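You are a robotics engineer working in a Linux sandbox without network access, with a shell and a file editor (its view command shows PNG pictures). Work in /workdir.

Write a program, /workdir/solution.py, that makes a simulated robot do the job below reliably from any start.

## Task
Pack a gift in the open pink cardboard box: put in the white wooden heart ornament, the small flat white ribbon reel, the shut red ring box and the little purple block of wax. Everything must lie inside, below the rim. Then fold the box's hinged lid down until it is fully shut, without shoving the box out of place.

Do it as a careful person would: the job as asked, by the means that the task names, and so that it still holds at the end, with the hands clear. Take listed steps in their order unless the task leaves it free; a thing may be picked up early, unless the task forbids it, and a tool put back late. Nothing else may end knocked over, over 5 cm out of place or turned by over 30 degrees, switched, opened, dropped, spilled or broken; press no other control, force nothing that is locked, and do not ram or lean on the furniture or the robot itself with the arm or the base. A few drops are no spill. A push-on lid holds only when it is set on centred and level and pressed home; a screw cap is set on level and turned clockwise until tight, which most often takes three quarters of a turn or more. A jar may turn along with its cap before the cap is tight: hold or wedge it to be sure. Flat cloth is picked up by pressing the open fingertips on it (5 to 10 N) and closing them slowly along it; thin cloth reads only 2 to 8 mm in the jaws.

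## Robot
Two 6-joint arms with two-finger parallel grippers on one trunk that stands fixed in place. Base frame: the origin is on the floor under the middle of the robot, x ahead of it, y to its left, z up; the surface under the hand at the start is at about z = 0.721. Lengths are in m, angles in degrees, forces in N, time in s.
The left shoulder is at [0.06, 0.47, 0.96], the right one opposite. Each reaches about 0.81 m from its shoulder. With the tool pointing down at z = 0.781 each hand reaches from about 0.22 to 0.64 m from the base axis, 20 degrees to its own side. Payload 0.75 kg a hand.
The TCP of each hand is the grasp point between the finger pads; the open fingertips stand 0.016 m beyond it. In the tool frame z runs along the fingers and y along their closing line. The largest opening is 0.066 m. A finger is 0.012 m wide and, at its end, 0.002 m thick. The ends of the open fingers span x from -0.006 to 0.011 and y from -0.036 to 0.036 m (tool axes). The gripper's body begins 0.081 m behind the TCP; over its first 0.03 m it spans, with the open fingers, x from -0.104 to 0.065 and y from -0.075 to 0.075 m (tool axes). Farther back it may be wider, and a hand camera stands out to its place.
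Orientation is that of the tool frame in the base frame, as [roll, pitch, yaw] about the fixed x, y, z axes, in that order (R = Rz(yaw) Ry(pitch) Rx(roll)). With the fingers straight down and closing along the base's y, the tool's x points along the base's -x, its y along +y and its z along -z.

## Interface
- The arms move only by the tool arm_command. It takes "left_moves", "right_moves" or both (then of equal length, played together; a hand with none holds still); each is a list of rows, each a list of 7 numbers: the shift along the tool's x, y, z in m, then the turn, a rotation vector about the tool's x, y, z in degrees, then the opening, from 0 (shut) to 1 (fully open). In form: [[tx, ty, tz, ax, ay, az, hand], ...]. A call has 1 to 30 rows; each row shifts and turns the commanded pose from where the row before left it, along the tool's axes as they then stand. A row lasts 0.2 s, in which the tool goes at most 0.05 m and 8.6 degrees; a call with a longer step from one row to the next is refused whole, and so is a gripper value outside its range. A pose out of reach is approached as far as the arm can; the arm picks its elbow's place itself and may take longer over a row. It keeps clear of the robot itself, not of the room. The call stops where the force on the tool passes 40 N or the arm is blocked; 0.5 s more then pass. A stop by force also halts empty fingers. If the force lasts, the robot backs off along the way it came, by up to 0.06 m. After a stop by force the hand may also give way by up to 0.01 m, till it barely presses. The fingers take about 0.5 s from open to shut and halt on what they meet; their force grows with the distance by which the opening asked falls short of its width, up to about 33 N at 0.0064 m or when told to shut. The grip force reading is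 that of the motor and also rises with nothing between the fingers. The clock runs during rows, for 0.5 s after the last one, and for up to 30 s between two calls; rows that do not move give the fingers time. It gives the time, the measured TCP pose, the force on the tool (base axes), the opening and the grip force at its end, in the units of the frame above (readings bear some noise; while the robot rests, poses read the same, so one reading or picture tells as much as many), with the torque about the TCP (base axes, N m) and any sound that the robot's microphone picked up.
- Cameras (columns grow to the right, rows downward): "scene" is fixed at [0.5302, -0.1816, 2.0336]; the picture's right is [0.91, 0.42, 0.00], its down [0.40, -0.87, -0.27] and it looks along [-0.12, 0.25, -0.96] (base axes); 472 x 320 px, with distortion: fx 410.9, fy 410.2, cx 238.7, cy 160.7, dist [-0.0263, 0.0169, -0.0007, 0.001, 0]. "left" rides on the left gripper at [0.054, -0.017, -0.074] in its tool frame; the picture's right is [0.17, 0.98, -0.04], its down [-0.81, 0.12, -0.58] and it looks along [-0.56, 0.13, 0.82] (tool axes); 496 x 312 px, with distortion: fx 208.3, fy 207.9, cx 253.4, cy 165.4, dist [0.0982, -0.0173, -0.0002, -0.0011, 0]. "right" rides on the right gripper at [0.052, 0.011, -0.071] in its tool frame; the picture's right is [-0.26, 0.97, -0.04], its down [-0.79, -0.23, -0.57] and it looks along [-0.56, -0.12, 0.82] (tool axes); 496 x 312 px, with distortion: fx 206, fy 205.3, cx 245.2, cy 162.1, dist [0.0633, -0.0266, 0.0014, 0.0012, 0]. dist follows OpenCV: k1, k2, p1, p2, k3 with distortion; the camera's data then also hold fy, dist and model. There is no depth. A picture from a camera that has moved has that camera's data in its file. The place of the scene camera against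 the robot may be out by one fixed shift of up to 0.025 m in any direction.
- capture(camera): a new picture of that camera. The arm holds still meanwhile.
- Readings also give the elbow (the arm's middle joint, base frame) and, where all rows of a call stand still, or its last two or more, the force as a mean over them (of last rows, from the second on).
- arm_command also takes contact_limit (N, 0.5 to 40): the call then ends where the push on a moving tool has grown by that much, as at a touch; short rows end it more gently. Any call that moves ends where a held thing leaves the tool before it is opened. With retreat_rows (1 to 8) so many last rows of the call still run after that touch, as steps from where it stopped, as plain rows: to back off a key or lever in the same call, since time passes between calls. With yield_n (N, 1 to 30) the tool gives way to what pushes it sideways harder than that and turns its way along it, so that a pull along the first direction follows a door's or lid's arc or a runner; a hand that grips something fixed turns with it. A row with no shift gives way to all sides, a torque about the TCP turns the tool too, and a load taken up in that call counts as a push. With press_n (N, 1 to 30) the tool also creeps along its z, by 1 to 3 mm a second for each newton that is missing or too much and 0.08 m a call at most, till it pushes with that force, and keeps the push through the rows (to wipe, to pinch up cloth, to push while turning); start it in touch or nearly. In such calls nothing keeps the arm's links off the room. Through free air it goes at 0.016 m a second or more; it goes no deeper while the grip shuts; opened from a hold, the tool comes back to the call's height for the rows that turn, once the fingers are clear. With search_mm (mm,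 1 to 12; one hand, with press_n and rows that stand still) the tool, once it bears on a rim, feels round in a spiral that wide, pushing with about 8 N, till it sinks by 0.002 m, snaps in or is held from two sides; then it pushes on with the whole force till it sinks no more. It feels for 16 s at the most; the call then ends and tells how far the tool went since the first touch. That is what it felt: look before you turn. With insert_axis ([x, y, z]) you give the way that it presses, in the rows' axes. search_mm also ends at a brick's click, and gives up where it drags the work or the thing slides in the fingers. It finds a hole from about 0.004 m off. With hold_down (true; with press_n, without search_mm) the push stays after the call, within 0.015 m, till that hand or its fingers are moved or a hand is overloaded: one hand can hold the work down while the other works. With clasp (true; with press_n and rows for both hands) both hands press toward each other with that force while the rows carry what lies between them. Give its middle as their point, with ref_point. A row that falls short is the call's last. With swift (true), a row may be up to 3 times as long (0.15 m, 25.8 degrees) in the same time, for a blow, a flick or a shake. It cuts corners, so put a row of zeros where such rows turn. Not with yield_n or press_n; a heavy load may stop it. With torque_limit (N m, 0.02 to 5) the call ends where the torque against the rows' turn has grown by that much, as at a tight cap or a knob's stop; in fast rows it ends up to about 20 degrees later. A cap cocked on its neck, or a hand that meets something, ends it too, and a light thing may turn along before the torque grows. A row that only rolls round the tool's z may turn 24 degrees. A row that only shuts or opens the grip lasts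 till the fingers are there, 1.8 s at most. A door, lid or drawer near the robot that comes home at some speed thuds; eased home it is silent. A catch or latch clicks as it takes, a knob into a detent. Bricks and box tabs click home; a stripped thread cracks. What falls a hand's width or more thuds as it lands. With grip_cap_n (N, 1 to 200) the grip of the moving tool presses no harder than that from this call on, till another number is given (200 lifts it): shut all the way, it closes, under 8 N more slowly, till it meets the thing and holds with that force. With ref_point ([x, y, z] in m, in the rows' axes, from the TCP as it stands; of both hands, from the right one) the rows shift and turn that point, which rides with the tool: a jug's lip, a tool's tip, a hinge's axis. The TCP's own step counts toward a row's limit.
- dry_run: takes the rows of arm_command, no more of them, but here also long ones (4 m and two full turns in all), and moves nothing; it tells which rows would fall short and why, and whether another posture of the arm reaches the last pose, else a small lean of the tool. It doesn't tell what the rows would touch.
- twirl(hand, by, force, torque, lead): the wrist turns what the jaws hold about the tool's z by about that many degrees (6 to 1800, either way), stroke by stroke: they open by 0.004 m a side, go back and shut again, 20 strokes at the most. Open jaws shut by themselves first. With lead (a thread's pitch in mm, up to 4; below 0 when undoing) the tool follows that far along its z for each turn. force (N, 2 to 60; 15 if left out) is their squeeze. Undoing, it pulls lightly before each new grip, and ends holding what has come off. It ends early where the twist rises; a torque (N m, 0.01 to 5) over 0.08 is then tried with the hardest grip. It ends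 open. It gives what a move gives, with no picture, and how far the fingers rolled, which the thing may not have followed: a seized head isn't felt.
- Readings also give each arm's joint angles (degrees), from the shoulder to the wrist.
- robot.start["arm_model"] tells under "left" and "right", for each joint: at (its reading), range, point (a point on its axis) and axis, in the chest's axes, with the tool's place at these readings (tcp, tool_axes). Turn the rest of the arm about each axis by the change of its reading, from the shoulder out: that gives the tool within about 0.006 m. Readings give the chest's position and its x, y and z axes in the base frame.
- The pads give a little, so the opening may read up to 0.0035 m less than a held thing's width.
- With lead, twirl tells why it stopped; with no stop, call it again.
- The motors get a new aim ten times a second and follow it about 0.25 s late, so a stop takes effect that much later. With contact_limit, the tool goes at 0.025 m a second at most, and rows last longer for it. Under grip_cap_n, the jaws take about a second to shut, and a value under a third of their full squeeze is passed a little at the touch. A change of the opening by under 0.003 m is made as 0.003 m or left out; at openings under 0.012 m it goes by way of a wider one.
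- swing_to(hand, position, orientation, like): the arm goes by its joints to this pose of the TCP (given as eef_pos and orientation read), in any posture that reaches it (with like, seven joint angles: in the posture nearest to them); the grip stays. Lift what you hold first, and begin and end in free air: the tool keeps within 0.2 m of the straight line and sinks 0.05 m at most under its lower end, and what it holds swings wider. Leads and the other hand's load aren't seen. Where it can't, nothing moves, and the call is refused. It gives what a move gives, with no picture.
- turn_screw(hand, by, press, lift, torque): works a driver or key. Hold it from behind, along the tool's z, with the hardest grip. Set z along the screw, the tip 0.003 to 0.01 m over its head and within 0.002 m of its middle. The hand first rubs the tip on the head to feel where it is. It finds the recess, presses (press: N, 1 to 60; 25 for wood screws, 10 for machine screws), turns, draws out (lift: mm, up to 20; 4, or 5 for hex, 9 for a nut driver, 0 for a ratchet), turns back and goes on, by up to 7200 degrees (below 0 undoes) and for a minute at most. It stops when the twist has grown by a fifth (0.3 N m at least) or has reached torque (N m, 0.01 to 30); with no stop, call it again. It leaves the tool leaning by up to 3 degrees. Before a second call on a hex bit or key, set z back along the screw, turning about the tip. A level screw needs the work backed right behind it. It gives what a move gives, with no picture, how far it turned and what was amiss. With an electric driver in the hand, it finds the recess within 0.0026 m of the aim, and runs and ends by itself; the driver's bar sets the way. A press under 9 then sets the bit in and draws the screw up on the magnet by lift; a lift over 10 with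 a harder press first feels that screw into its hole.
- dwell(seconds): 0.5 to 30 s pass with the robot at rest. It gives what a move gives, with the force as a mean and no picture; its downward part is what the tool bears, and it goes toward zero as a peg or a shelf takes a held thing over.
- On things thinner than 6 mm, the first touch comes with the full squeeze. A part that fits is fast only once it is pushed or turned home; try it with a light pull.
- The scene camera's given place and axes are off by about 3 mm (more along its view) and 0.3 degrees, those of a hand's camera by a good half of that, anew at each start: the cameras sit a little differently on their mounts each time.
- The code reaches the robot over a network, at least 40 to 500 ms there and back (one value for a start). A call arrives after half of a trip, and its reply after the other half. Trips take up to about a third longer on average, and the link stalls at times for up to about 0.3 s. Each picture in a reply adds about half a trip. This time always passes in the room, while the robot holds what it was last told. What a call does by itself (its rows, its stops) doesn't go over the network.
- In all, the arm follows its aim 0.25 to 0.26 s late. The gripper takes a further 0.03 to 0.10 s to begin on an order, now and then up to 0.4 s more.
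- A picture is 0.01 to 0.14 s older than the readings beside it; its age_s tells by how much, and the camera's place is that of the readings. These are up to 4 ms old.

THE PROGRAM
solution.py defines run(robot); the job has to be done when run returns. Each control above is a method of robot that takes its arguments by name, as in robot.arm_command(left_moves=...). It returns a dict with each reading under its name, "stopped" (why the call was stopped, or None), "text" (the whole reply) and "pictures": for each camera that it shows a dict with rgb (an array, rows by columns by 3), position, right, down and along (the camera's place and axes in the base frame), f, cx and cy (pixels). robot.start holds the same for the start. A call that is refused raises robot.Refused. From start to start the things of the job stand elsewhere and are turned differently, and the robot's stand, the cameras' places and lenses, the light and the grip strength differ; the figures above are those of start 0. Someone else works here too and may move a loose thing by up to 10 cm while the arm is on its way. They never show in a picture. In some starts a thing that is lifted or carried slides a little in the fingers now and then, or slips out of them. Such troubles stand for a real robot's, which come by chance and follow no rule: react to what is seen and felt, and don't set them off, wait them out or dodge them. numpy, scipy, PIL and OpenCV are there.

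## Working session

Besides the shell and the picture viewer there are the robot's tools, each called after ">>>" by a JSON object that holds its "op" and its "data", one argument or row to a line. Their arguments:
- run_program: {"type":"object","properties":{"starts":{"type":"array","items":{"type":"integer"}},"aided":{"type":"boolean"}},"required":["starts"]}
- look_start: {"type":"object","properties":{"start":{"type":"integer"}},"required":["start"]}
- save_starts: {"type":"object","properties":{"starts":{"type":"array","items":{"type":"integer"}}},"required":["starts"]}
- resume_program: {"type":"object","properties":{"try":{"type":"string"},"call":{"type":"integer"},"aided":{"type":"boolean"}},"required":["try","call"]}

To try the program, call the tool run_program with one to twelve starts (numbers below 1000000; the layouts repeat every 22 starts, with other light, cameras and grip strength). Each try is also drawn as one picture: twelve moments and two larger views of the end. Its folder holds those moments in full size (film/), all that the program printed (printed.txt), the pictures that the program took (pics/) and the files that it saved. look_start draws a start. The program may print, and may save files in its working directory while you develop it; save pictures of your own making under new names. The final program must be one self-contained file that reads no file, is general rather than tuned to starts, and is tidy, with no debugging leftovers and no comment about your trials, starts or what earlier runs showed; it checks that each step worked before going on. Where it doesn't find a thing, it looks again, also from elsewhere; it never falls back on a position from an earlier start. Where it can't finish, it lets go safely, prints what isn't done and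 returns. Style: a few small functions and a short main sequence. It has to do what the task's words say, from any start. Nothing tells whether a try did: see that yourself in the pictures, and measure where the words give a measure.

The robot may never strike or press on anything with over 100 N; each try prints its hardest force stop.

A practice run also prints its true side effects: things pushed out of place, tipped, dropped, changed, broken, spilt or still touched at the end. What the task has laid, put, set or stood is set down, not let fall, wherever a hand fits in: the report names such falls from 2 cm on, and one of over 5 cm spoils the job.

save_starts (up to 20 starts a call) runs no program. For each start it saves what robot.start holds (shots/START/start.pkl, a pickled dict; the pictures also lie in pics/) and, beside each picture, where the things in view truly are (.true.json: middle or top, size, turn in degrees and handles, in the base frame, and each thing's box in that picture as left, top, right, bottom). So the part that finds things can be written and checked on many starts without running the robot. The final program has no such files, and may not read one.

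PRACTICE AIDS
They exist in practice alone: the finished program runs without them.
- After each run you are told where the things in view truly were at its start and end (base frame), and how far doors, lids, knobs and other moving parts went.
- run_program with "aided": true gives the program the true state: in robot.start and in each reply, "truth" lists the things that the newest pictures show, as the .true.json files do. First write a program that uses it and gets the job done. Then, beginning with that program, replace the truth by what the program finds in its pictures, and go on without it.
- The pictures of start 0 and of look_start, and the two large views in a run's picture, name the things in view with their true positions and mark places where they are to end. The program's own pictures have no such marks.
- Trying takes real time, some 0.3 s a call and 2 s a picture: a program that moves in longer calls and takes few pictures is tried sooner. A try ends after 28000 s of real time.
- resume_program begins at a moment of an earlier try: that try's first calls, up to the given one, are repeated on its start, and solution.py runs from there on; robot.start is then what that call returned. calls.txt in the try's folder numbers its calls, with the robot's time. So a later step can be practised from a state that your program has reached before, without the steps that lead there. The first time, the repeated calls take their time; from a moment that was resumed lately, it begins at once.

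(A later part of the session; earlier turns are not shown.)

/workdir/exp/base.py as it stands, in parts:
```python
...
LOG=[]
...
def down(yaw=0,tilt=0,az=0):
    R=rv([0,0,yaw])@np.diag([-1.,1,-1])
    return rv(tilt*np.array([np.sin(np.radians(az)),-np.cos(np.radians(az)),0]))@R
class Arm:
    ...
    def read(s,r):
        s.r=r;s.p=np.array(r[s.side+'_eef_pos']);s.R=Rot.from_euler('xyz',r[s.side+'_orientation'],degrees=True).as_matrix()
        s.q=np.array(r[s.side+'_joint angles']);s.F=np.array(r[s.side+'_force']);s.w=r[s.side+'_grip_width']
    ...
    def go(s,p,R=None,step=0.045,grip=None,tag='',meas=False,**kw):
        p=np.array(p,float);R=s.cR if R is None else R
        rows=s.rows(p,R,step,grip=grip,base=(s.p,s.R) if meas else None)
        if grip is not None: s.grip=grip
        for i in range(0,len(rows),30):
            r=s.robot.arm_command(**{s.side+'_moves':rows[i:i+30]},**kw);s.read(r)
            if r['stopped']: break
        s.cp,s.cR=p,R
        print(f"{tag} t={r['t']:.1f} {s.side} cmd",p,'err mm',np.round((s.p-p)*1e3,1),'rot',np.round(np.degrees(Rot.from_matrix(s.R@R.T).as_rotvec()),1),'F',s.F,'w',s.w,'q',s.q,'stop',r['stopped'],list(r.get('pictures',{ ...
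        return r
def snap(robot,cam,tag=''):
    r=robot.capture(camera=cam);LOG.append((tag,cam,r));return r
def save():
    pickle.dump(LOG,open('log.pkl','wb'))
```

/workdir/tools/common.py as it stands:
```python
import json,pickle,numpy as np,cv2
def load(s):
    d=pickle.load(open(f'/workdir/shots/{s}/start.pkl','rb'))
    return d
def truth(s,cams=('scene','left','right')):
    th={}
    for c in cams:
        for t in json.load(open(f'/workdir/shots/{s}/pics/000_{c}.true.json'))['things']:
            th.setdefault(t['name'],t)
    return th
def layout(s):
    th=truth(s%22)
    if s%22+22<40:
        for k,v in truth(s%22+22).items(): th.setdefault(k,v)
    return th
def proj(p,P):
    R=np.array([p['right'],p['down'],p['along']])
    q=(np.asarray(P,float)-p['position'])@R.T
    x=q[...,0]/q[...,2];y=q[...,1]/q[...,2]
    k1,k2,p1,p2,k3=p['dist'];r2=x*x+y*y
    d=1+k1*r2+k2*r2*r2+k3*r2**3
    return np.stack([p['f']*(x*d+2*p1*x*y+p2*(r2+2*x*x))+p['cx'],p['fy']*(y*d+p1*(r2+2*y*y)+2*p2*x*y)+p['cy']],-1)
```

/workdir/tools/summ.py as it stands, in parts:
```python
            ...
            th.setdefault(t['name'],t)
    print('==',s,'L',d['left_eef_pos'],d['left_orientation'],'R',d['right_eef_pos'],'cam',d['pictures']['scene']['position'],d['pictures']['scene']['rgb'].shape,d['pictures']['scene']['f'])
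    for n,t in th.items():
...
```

View /workdir/view/a.png

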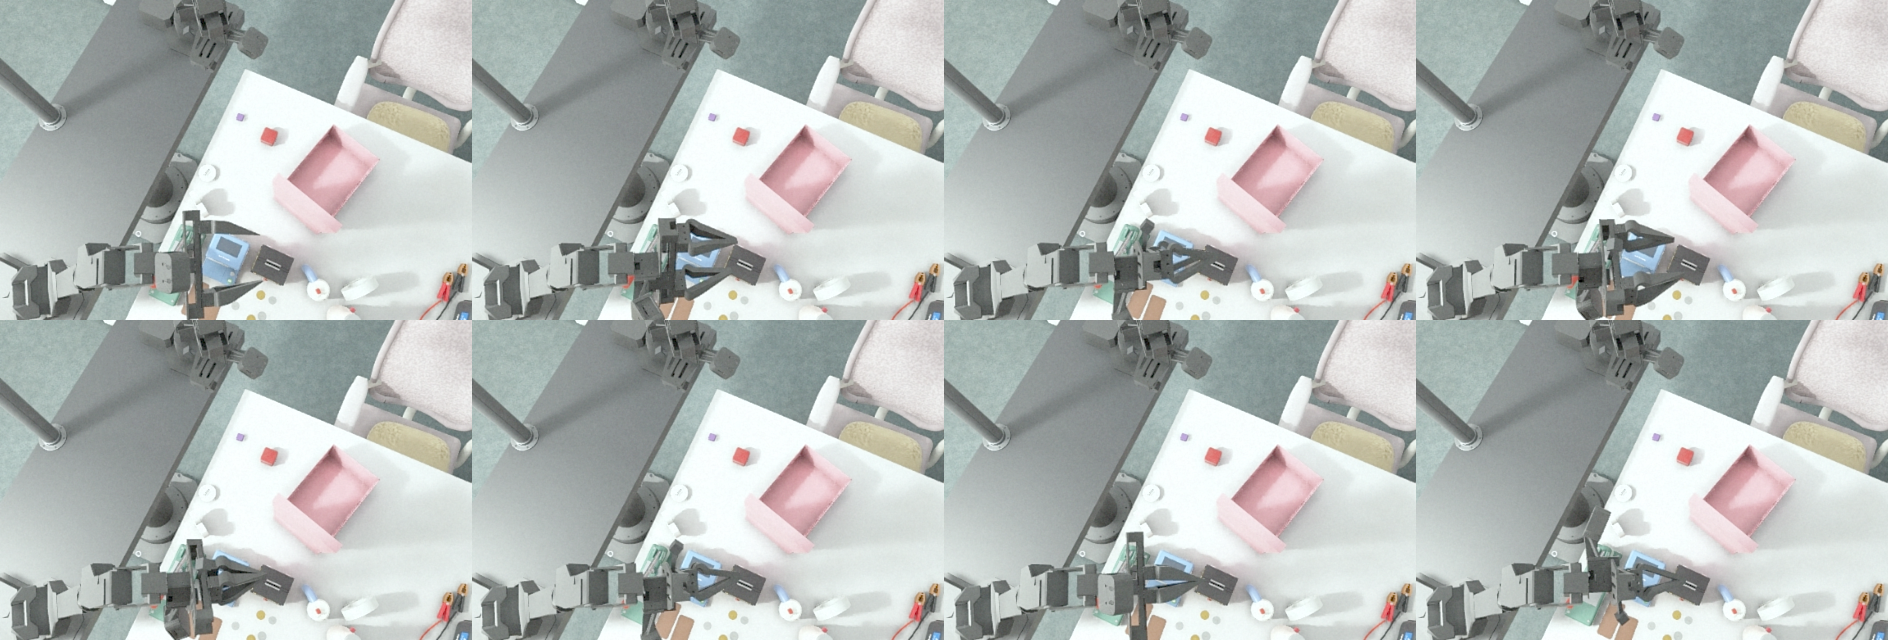

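```bash
cd /workdir; cat > /tmp/a.py <<'E'
import sys; sys.path.insert(0,'/workdir/tools')
from common import *
log=pickle.load(open('runs/003_start0/log.pkl','rb'))
out=[]
for i in (0,2,6,7):
    sc=log[2*i][2]['pictures']['scene'];hc=log[2*i+1][2]['pictures']['right']
    d=load(0);h0=d['pictures']['right']
    from scipy.spatial.transform import Rotation as Rot
    R0=Rot.from_euler('xyz',d['right_orientation'],degrees=True).as_matrix();p0=np.array(d['right_eef_pos'])
    C0=np.array([h0['right'],h0['down'],h0['along']]).T;C=np.array([hc['right'],hc['down'],hc['along']]).T
    R=C@C0.T@R0;p=hc['position']-R@(R0.T@(h0['position']-p0))
    ax=1 if i in (0,6) else 0
    z=np.arange(-0.32,0.05,0.0004);u=np.arange(-0.13,0.13,0.0004)
    Z,U=np.meshgrid(z,u)
    P=p+Z[...,None]*R[:,2]+U[...,None]*R[:,ax]
    sc=dict(sc);sc['position']=sc['position']+np.array([-.0135,-.003,0])*0
    uv=proj(sc,P).astype(np.float32)
    im=cv2.remap(sc['rgb'][:,:,::-1].copy(),uv[...,0],uv[...,1],cv2.INTER_CUBIC)
    im=(255*(im/255.)**0.6).astype(np.uint8)
    for k in np.arange(-0.30,0.05,0.05):
        x=int((k+0.32)/0.0004);cv2.line(im,(x,0),(x,2000),(0,200,255),1);cv2.putText(im,f'{k:.2f}',(x,12),0,.45,(0,0,255),1)
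    for k in np.arange(-0.1,0.11,0.05):
        y=int((k+0.13)/0.0004);cv2.line(im,(0,y),(2000,y),(0,200,255),1);cv2.putText(im,f'{"xy"[ax]}{k:.2f}',(0,y),0,.45,(0,0,255),1)
    out.append(im)
cv2.imwrite('view/a.png',np.vstack([np.hstack(out[:2]),np.hstack(out[2:])]))
E
python3 /tmp/a.py
```

```text
(no output)
```

View /workdir/view/a.png

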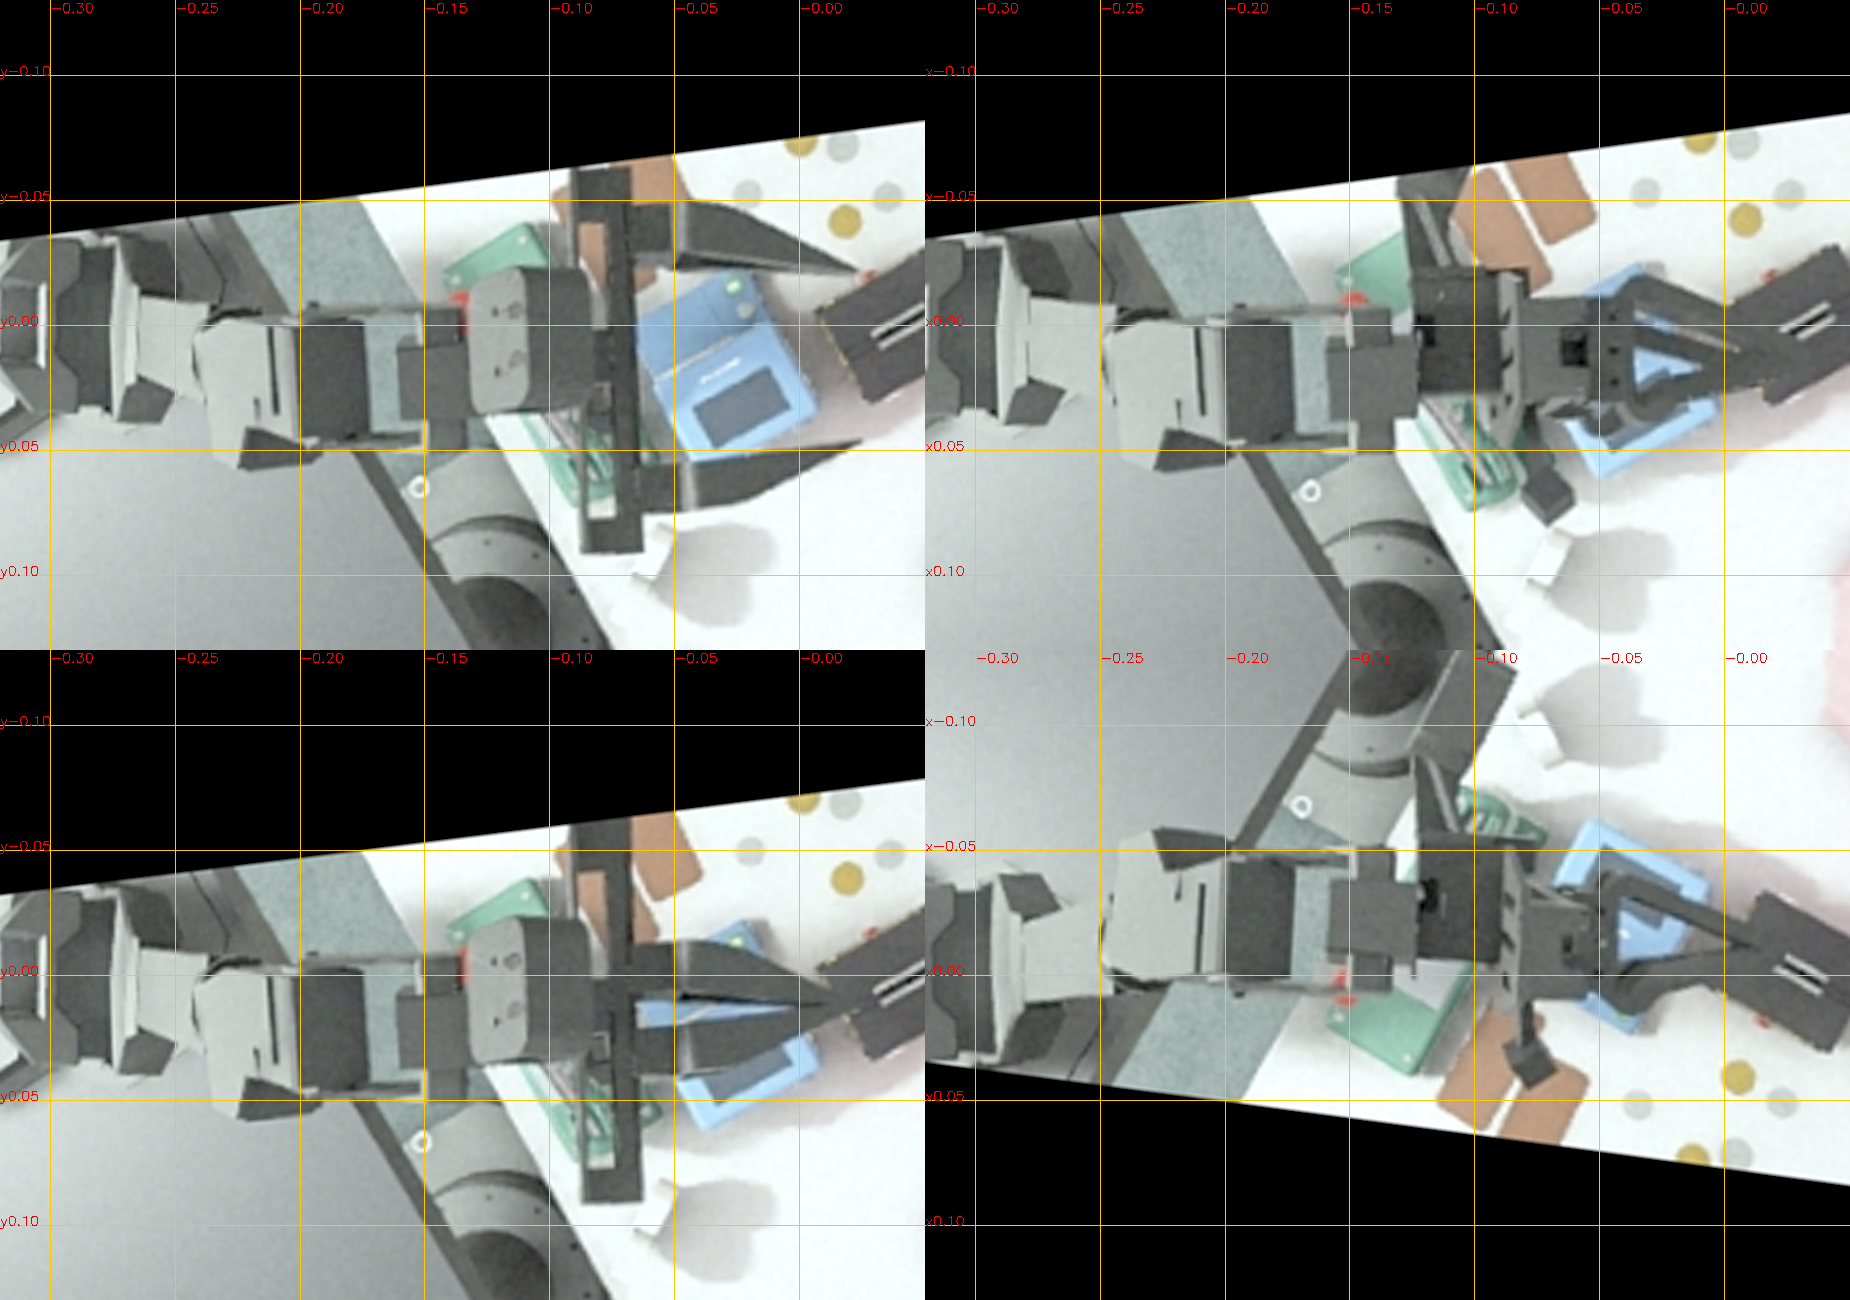

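```bash
cd /workdir; cat > exp/e2.py <<'E'
def run(robot):
    L=Arm(robot,'left');R=Arm(robot,'right')
    T={t['name']:t for t in robot.start['truth']}
    lid=T['shoe box lid'];piv=np.array(lid['pivot']);ax=np.array(lid['axis']);ax/=np.linalg.norm(ax)
    c=np.array(T['shoe box']['centre']);fw=c-piv;fw[2]=0;fw/=np.linalg.norm(fw)
    if ax[0]<0: ax=-ax
    az=np.degrees(np.arctan2(ax[1],ax[0]))
    def view(p,Rm,tag,A=L):
        r=A.go(p,Rm,tag=tag);r=robot.dwell(seconds=0.5);A.read(r);LOG.append((tag,'read',r));snap(robot,A.side,tag)
    view([0.45,0.3,1.1],down(-30,30,-30),'v1')
    view([0.55,0.3,0.98],down(-20,30,-20),'v2')
    view([0.62,0.23,0.92],down(-20,30,-20),'v3')
    view([0.55,0.28,1.0],down(-90,20,-60),'v4')
    view([0.45,0.25,1.05],down(-45,60,-45),'v5')
    view([0.426,0.257,0.85],down(0,0,0),'ring')
    view([0.426,0.257,0.80],down(0,0,0),'ring2')
    view([0.45,0.257,0.81],down(0,25,0),'ring3')
    view([0.308,0.285,0.82],down(0,0,0),'wax')
    view([0.294,0.062,0.82],down(-50,0,0),'reel')
    view([0.294,0.062,0.77],down(-50,0,0),'reel2')
    view([0.294,0.062,0.9],down(-50,0,0),'reel3')
    view([0.322,-0.04,0.9],down(-33,15,-60),'heart')
    view([0.30,0.02,0.86],down(-110,35,-110),'heart2')
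    view([0.30,0.04,0.82],down(-120,55,-120),'heart3')
    L.go([0.35,0.1,1.0],down(az,60,az))
    Rt=down(az,60,az)
    def at(a,r=0.22,off=0.012,lat=-0.055):
        a=np.radians(a);u=fw*np.cos(a)+np.array([0,0,np.sin(a)]);n=-fw*np.sin(a)+np.array([0,0,np.cos(a)])
        return piv+u*r+n*off+ax*lat
    L.go(at(100,off=0.04,lat=-0.16),Rt,grip=0.0)
    L.go(at(100,off=0.04),Rt)
    for a in [100,90,80,70,60,50,40,30,20,15,10,5,2,0,-2]:
        r=L.go(at(a),Rt,step=0.02,tag=f'a{a}')
        r=snap(robot,'scene',f'a{a}')
        TT={t['name']:t for t in r['truth']}
        print('     lid',TT['shoe box lid']['now'],TT['shoe box']['centre'],TT['shoe box']['yaw'],[l for l in L.r['text'].split('\n') if 'sound' in l or 'hear' in l[:6] or 'thud' in l or 'click' in l])
    L.go(at(0,off=0.1),Rt)
    robot.dwell(seconds=2)
    view([0.45,0.3,1.0],down(-30,30,-30),'shut')
    view([0.5,0.42,0.88],down(-50,60,-50),'shut2')
    L.go([0.3,0.47,1.1],down())
    snap(robot,'scene','end')
    save()
E
cat exp/base.py exp/e2.py > solution.py
```

```text
(no output)
```

>>> {"op": "run_program", "data": {
  "starts": [0],
  "aided": true
}}

```text
start 0: the program ran to its end; ended at 110 s after 88 calls; force stops 1, the hardest at 40 N; side effects: shoe box was pushed out of place; picture: runs/004_start0/film.png
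truly, at the start (base frame, m): heart ornament middle [0.322, -0.046, 0.763], turned -33.0 degrees; shoe box middle [0.645, 0.192, 0.769], turned 164.0 degrees; ribbon reel middle [0.294, 0.062, 0.728], turned 72.0 degrees; ring box middle [0.426, 0.257, 0.731], turned 92.0 degrees; wax melt middle [0.308, 0.285, 0.728], turned -173.0 degrees; shoe box lid middle [0.599, 0.032, 0.967], turned to 98.0 degrees (shut 0.0, open 105.0); punch lever middle [0.34, -0.246, 0.919], turned to -0.0 degrees (shut 0.0, open 35.0); punch ram middle [0.339, -0.197, 0.81], slid to -0.0 (shut 0.0, open 0.016)
truly, at the end (base frame, m): heart ornament middle [0.322, -0.046, 0.763], turned -33.0 degrees; shoe box middle [0.717, 0.198, 0.769], turned 179.0 degrees; ribbon reel middle [0.294, 0.062, 0.728], turned 72.0 degrees; ring box middle [0.426, 0.257, 0.731], turned 92.0 degrees; wax melt middle [0.308, 0.285, 0.728], turned -173.0 degrees; shoe box lid middle [0.716, 0.161, 0.924], turned to 44.5 degrees (shut 0.0, open 105.0); punch lever middle [0.34, -0.246, 0.919], turned to -0.0 degrees (shut 0.0, open 35.0); ring box lid middle [0.426, 0.257, 0.753], turned to -0.0 degrees (shut 0.0, open 105.0); left armrest middle [0.616, 0.609, 0.626], turned to -0.0 degrees (shut 0.0, open 90.0); punch ram middle [0.339, -0.197, 0.81], slid to -0.0 (shut 0.0, open 0.016)
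truly, parts that move: shoe box lid turns from 0 (shut) to 105 (open) degrees: 98 at the start, 44.5 to 98 on the way, 44.5 at the end; punch lever turns from 0 (shut) to 35 (open) degrees: -0 at the start, -0 to -0 on the way, -0 at the end; punch ram slides from 0 (shut) to 16 (open) mm: -0 at the start, -0 to -0 on the way, -0 at the end; ring box lid turns from 0 (shut) to 105 (open) degrees: -0 at the start, -0 to -0 on the way, -0 at the end; counting money box lid turns from 0 (shut) to 105 (open) degrees: -0 at the start, -0 to -0 on the way, -0 at the end; bobble remover power slides from 0 (shut) to 14 (open) mm: -0 at the start, -0 to -0 on the way, -0 at the end; label printer lid turns from 0 (shut) to 105 (open) degrees: -0 at the start, -0 to -0 on the way, -0 at the end; cordless clothes steamer power slides from 0 (shut) to 14 (open) mm: 0 at the start, 0 to 0 on the way, 0 at the end
.2626 0.9035] err mm [  14.1 -148.1  -76.1] rot [ -0.6   0.4 -41.4] F [-16.9   4.9  17.2] w 0.0 q [  24.    51.     0.    74.8   91.9   28.5 -109.7] stop None []
     lid 47.7 [0.705, 0.195, 0.769] 177.0 []
a15 t=84.2 left cmd [0.61   0.2691 0.8855] err mm [  21.1 -155.9  -58.7] rot [ -1.3  -0.9 -41.4] F [-19.9   6.   24.4] w 0.0 q [  23.7   52.7    0.    72.3   93.2   29.3 -110.8] stop None []
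     lid 47.4 [0.712, 0.195, 0.769] 178.0 []
a10 t=86.3 left cmd [0.6114 0.2741 0.867 ] err mm [  28.7 -162.2  -38.7] rot [ -2.4  -2.5 -41.3] F [ 4.1 -3.2 -2.5] w 0.0 q [  23.3   54.3    0.    70.    95.3   30.2 -112.5] stop stopped in row 1 (left hand): the force on the tool passed its limit at 40 N (the readings are from after the stop); the commanded pose is now the measured one []
     lid 47.3 [0.721, 0.193, 0.769] 178.0 []
a5 t=88.1 left cmd [0.6124 0.2775 0.8481] err mm [  31.6 -167.1  -20.2] rot [ -2.5  -3.9 -41.4] F [-16.1   6.7  12.8] w 0.0003 q [  23.2   55.3    0.    68.8   97.2   30.5 -114.9] stop None []
     lid 47.0 [0.723, 0.192, 0.769] 179.0 []
a2 t=89.8 left cmd [0.6127 0.2788 0.8367] err mm [  35.  -170.3   -9.7] rot [ -3.2  -4.8 -41.4] F [-17.3   6.7  16. ] w 0.0003 q [  23.2   56.2    0.    67.7   98.8   30.8 -116.1] stop None []
     lid 46.8 [0.726, 0.19, 0.769] 179.0 []
a0 t=91.6 left cmd [0.6129 0.2793 0.829 ] err mm [  38.  -172.2   -2.2] rot [ -3.5  -5.3 -41.3] F [-16.7   6.7  19.3] w 0.0006 q [  23.1   57.     0.    66.5   99.2   31.  -116.3] stop None []
     lid 46.6 [0.728, 0.189, 0.769] 179.0 []
a-2 t=93.3 left cmd [0.613  0.2796 0.8213] err mm [  40.9 -173.9    5.5] rot [ -3.7  -6.  -41.4] F [-18.9   8.6  23.4] w 0.0006 q [  23.1   57.7    0.    65.5  100.1   31.2 -117.1] stop None []
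     lid 46.4 [0.731, 0.187, 0.769] 179.0 []
 t=95.4 left cmd [0.6129 0.2793 0.917 ] err mm [  27.9 -163.9  -58.8] rot [ -2.1  -1.3 -41.6] F [19.3 -8.5 -9.8] w 0.0 q [  22.8   50.7    0.    69.9   86.2   30.6 -102.7] stop None []
shut t=100.1 left cmd [0.45 0.3  1.  ] err mm [ 85.9 -59.6 -57.3] rot [ -2.6  -2.  -41.3] F [17.6 -5.9 -2.8] w 0.0 q [ 15.9  23.9   0.   85.7  33.4  55.2 -71.2] stop None []
shut2 t=104.2 left cmd [0.5  0.42 0.88] err mm [ 151.6 -127.8  -40.5] rot [ -2.   -2.9 -41.4] F [-22.8  -1.1   5.4] w 0.0 q [   0.    70.     0.    34.6   63.4   83.7 -105.5] stop None []
 t=109.2 left cmd [0.3  0.47 1.1 ] err mm [232.7   8.  -73.4] rot [ -3.4  -1.4 -41.4] F [-0.1  1.5 -8.6] w 0.0 q [ -2.5  23.3   0.   64.1   3.6  92.7 -43.8] stop None []
```

```bash
cd /workdir; cut -c1-230 runs/004_start0/printed.txt | head -36
```

```text
v1 t=1.9 left cmd [0.45 0.3  1.1 ] err mm [-0.5 -0.7 -0.8] rot [-0.   0.7  0.2] F [ 7.4 -3.   6.4] w 0.0661 q [21.7 -5.9  0.  94.2  4.8 62.7 -9.2] stop None []
v2 t=5.8 left cmd [0.55 0.3  0.98] err mm [-6.3 -0.5  1.4] rot [-0.3  0.4 -0.3] F [-13.6   3.7  -1.5] w 0.0661 q [19.  13.1  0.  93.1  1.5 44.1 -2.1] stop None []
v3 t=9.3 left cmd [0.62 0.23 0.92] err mm [-4.3  3.1  0.5] rot [-0.3  0.2  0.1] F [-16.8   7.7  -1.7] w 0.0661 q [23.6 33.7  0.  72.3 -2.2 44.1  4.9] stop None []
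v4 t=14.2 left cmd [0.55 0.28 1.  ] err mm [ -0.7  -1.4 -21.9] rot [0.3 2.4 0.3] F [ 1.6 -1.7 -8.5] w 0.0661 q [ 16.1  25.8   0.   71.3  14.8  71.2 -76.7] stop None []
v5 t=18.9 left cmd [0.45 0.25 1.05] err mm [ 4.4  2.1 -8. ] rot [ 0.2  1.2 -0.4] F [14.6 -3.4 -0.6] w 0.0661 q [ 19.1  -8.1   0.  121.8  66.8  24.9 -78.5] stop None []
ring t=23.7 left cmd [0.426 0.257 0.85 ] err mm [-1.   0.4  3. ] rot [-0.6 -0.2 -0.7] F [-12.8   6.9   0.6] w 0.0661 q [ 30.   22.2   0.  100.5   0.5  56.8  29. ] stop None []
ring2 t=27.0 left cmd [0.426 0.257 0.8  ] err mm [ 2.3 -0.9  7.2] rot [-0.6 -0.2 -0.3] F [ 1.8 -2.3  4.6] w 0.0661 q [ 30.   27.8   0.  101.6   0.6  50.1  29.2] stop None []
ring3 t=30.8 left cmd [0.45  0.257 0.81 ] err mm [ -2.3   4.  -11.2] rot [0.6 2.  0.5] F [12.1 -7.  -8.6] w 0.0661 q [ 34.4  24.3   0.  114.5 -32.   25.8  61.8] stop None []
wax t=34.6 left cmd [0.308 0.285 0.82 ] err mm [-0.7 -0.6 -3.8] rot [0.1 0.5 0.1] F [10.6 -6.2 -9.2] w 0.0661 q [ 36.7  10.9   0.  128.4   0.4  41.2  36.5] stop None []
reel t=38.9 left cmd [0.294 0.062 0.82 ] err mm [-0.3  4.6  2.1] rot [-0.2 -0.1  0.6] F [-8.1 13.8  1.6] w 0.0661 q [59.9 32.5  0.  89.6  0.  57.7 10.4] stop None []
reel2 t=42.2 left cmd [0.294 0.062 0.77 ] err mm [ 1.6 -0.4  7.3] rot [-0.4 -0.2  0.3] F [ 1.3 -2.1  4.7] w 0.0661 q [60.  38.1  0.  89.4  0.  52.1 10.3] stop None []
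reel3 t=45.7 left cmd [0.294 0.062 0.9  ] err mm [ -0.6   3.9 -18.9] rot [1.8 1.  0.2] F [ 0.6 -0.4 -7.8] w 0.0661 q [60.  28.7  0.  83.6  0.  69.8 10.1] stop None []
heart t=49.5 left cmd [ 0.322 -0.04   0.9  ] err mm [2.5 2.5 0.1] rot [0.6 0.  0. ] F [-9.2 18.3  0.6] w 0.0661 q [62.8 37.6  0.  65.5 -1.1 62.5 30.1] stop None []
heart2 t=54.5 left cmd [0.3  0.02 0.86] err mm [ 0.9 -0.1 -6.8] rot [0.8 0.1 0.1] F [ 5.3 -7.9 -3.3] w 0.0661 q [ 50.9  29.5   0.   95.8  43.6  44.8 -87.9] stop None []
heart3 t=58.0 left cmd [0.3  0.04 0.82] err mm [ 3.9 -1.6  6. ] rot [ 0.2 -1.1 -0.2] F [ 1.3 -2.7  4. ] w 0.0661 q [  41.9   37.5    0.    99.4   71.    57.  -128.3] stop None []
 t=62.7 left cmd [0.35 0.1  1.  ] err mm [-19.  -24.6 -80. ] rot [  1.3   3.  -40.5] F [  8.9 -10.1  -8.2] w 0.0661 q [  55.     8.9    0.   127.7  174.3   13.6 -174.6] stop None []
 t=64.1 left cmd [0.4295 0.0218 1.0267] err mm [-96.6  39.  -92.5] rot [  0.8   2.1 -40.9] F [-4.1 10.   1.3] w 0.0 q [  55.9    8.9    0.   124.6  175.3   11.4 -175.3] stop None []
 t=65.6 left cmd [ 0.5306 -0.0067  1.0267] err mm [-140.2  -20.   -94.8] rot [  0.7   2.  -40.7] F [-7.2 12.7  0.8] w 0.0 q [  56.2   24.8    0.    99.7  168.6    2.4 -168.2] stop None []
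a100 t=67.1 left cmd [0.5382 0.0198 1.0316] err mm [-125.7  -33.3  -99.8] rot [  0.5   2.5 -40.4] F [-6.5  8.2  4.6] w 0.0 q [  52.8   25.1    0.    99.   117.     3.8 -117.9] stop None []
     lid 98.0 [0.645, 0.192, 0.769] 164.0 []
a90 t=69.2 left cmd [0.5487 0.0564 1.037 ] err mm [-104.7  -49.6  -97.9] rot [  0.8   2.2 -41. ] F [-9.3  7.7  5. ] w 0.0 q [ 47.7  25.1   0.   97.4  88.8   7.9 -93.1] stop None []
     lid 98.0 [0.645, 0.192, 0.769] 164.0 []
a80 t=71.0 left cmd [0.5594 0.0932 1.0357] err mm [-83.9 -66.2 -96.6] rot [  0.6   2.2 -41. ] F [-11.1   7.4   4.8] w 0.0 q [ 42.9  26.3   0.   95.3  83.7  12.1 -90.4] stop None []
     lid 98.0 [0.645, 0.192, 0.769] 164.0 []
a70 t=72.9 left cmd [0.5697 0.1294 1.0278] err mm [-64.5 -82.1 -96.3] rot [  0.6   2.2 -41.1] F [-11.7   7.6   5.5] w 0.0 q [ 38.4  28.6   0.   93.   82.9  16.  -92. ] stop None []
     lid 97.8 [0.646, 0.192, 0.769] 164.0 []
a60 t=74.8 left cmd [0.5796 0.1636 1.0135] err mm [-44.5 -97.2 -95.9] rot [  0.6   2.2 -41.2] F [-13.2   7.2   5.4] w 0.0 q [ 34.2  32.1   0.   89.8  83.1  19.6 -94.6] stop None []
     lid 93.3 [0.662, 0.191, 0.769] 169.0 []
a50 t=76.9 left cmd [0.5886 0.195  0.9932] err mm [ -27.5 -111.7  -96.4] rot [  0.5   2.3 -41.3] F [-14.8   7.1   5.6] w 0.0 q [ 30.7  36.4   0.   86.6  84.9  22.6 -98.5] stop None []
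     lid 85.4 [0.679, 0.193, 0.769] 172.0 []
a40 t=78.8 left cmd [0.5965 0.2224 0.9676] err mm [ -10.9 -120.7  -99.4] rot [  0.5   2.4 -41.1] F [-13.9   6.9   7. ] w 0.0 q [  27.5   41.4    0.    83.3   87.1   25.  -102.8] stop None []
     lid 59.8 [0.694, 0.196, 0.769] 175.0 []
a30 t=80.7 left cmd [0.6031 0.2452 0.9374] err mm [   2.7 -132.8  -99.9] rot [  0.6   2.3 -41.2] F [-15.2   5.6   6.4] w 0.0 q [  25.3   47.2    0.    78.8   88.5   26.7 -105.9] stop None []
     lid 54.7 [0.696, 0.195, 0.769] 176.0 []
a20 t=82.6 left cmd [0.6081 0.2626 0.9035] err mm [  14.1 -148.1  -76.1] rot [ -0.6   0.4 -41.4] F [-16.9   4.9  17.2] w 0.0 q [  24.    51.     0.    74.8   91.9   28.5 -109.7] stop None []
     lid 47.7 [0.705, 0.195, 0.769] 177.0 []
```

View /workdir/runs/004_start0/film.png

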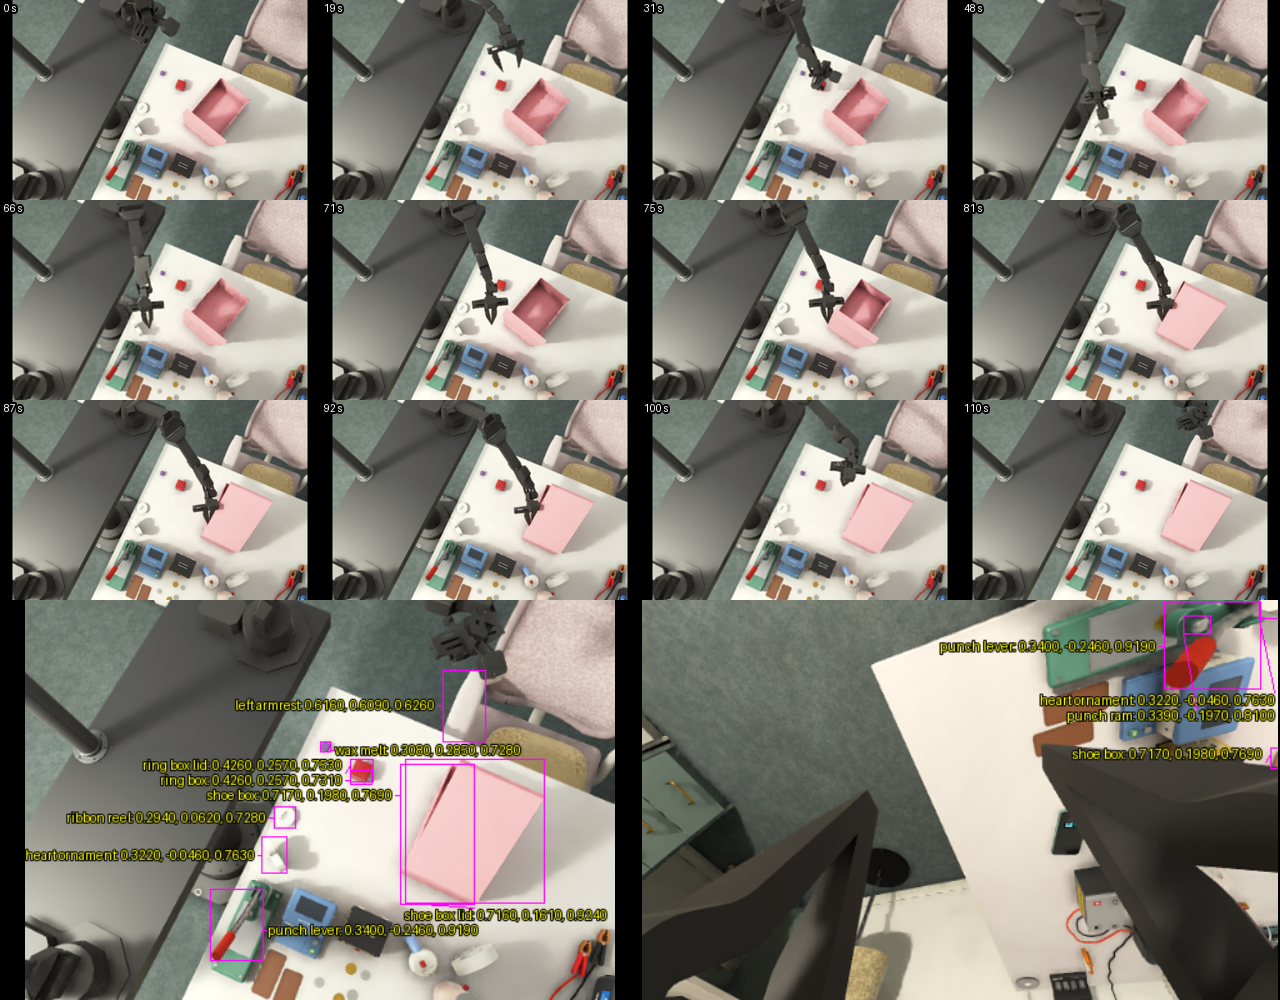

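```bash
cd /workdir; cat > /tmp/a.py <<'E'
import sys; sys.path.insert(0,'/workdir/tools')
from common import *
log=pickle.load(open('runs/004_start0/log.pkl','rb'))
ims=[]
for tag,c,r in log:
    if c=='left':
        im=r['pictures']['left']['rgb'][:,:,::-1].copy();cv2.putText(im,tag,(5,300),0,.7,(0,255,255),2);ims.append(im)
ims=ims[:16]
cv2.imwrite('view/a.png',np.vstack([np.hstack(ims[i:i+4]) for i in range(0,16,4)]))
print([t for t in log[-1][2]['truth']])
E
python3 /tmp/a.py
```

```text
[{'name': 'heart ornament', 'centre': [0.322, -0.046, 0.763], 'size': [0.094, 0.022, 0.083], 'yaw': -33.0, 'tilt': 0, 'foot_top_z': [0.721, 0.804]}, {'name': 'shoe box', 'centre': [0.717, 0.198, 0.769], 'size': [0.18, 0.29, 0.095], 'yaw': 179.0, 'tilt': 0, 'foot_top_z': [0.721, 0.816]}, {'name': 'ribbon reel', 'centre': [0.294, 0.062, 0.728], 'size': [0.056, 0.056, 0.014], 'yaw': 72.0, 'tilt': 0, 'foot_top_z': [0.721, 0.735]}, {'name': 'ring box', 'centre': [0.426, 0.257, 0.731], 'size': [0.048, 0.048, 0.02], 'yaw': 92.0, 'tilt': 0, 'foot_top_z': [0.721, 0.741]}, {'name': 'wax melt', 'centre': [0.308, 0.285, 0.728], 'size': [0.024, 0.024, 0.014], 'yaw': -173.0, 'tilt': 0, 'foot_top_z': [0.721, 0.735]}, {'name': 'shoe box lid', 'centre': [0.716, 0.161, 0.924], 'handles': [[0.718, 0.257, 1.023]], 'moves': 'turns', 'axis': [1.0, -0.02, 0.0], 'pivot': [0.714, 0.053, 0.817], 'now': 44.5, 'shut_open': [0.0, 105.0]}, {'name': 'punch lever', 'centre': [0.34, -0.246, 0.919], 'handles': [[0.341, -0.274, 0.948]], 'moves': 'turns', 'axis': [1.0, 0.03, 0.0], 'pivot': [0.337, -0.147, 0.83], 'now': -0.0, 'shut_open': [0.0, 35.0]}, {'name': 'ring box lid', 'centre': [0.426, 0.257, 0.753], 'handles': [[0.45, 0.258, 0.746]], 'moves': 'turns', 'axis': [0.03, -1.0, 0.0], 'pivot': [0.402, 0.257, 0.742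], 'now': -0.0, 'shut_open': [0.0, 105.0]}, {'name': 'left armrest', 'centre': [0.616, 0.609, 0.626], 'handles': [[0.617, 0.555, 0.651]], 'moves': 'turns', 'axis': [-1.0, -0.03, 0.0], 'pivot': [0.613, 0.72, 0.586], 'now': -0.0, 'shut_open': [0.0, 90.0]}, {'name': 'punch ram', 'centre': [0.339, -0.197, 0.81], 'moves': 'slides', 'axis': [0.0, 0.0, -1.0], 'now': -0.0, 'shut_open': [0.0, 0.016]}]
```

View /workdir/view/a.png

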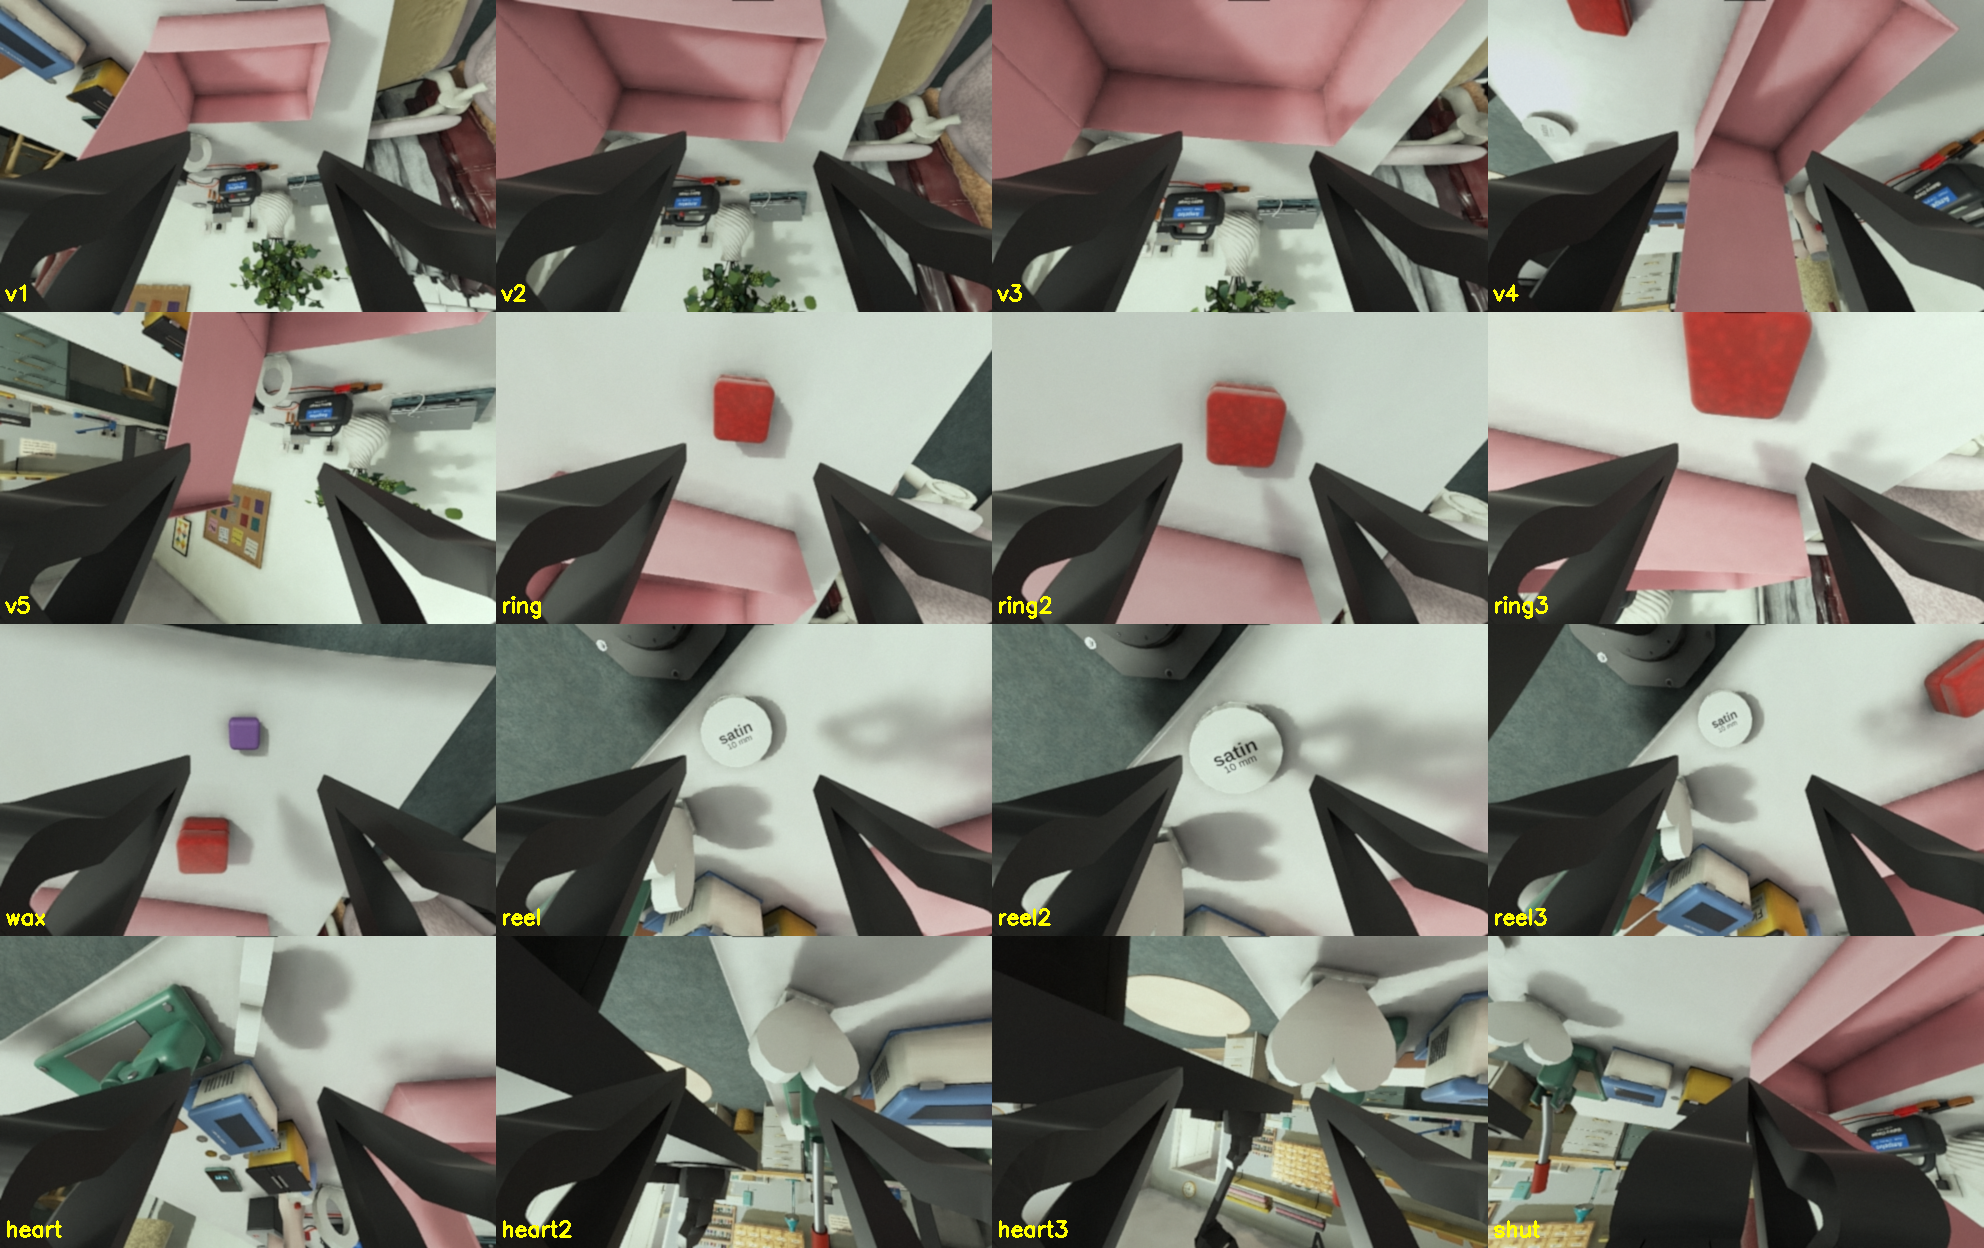

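```bash
cd /workdir; cat > /tmp/a.py <<'E'
import sys; sys.path.insert(0,'/workdir/tools')
from common import *
log=pickle.load(open('runs/004_start0/log.pkl','rb'))
P={tag:r['pictures']['left'] for tag,c,r in log if c=='left'}
def crop(im,x,y,w,h,z=4): return cv2.resize(im[y:y+h,x:x+w,::-1],None,fx=z,fy=z,interpolation=cv2.INTER_CUBIC)
a=[crop(P['heart3']['rgb'],265,20,150,150),crop(P['heart2']['rgb'],235,30,150,150),crop(P['v5']['rgb'],130,120,150,150)]
b=[crop(P['reel3']['rgb'],346,0,150,150),crop(P['reel2']['rgb'],170,50,150,150),crop(load(4)['pictures']['left']['rgb'],190,130,150,150)]
cv2.imwrite('view/a.png',np.vstack([np.hstack(a),np.hstack(b)]))
E
python3 /tmp/a.py
```

```text
(no output)
```

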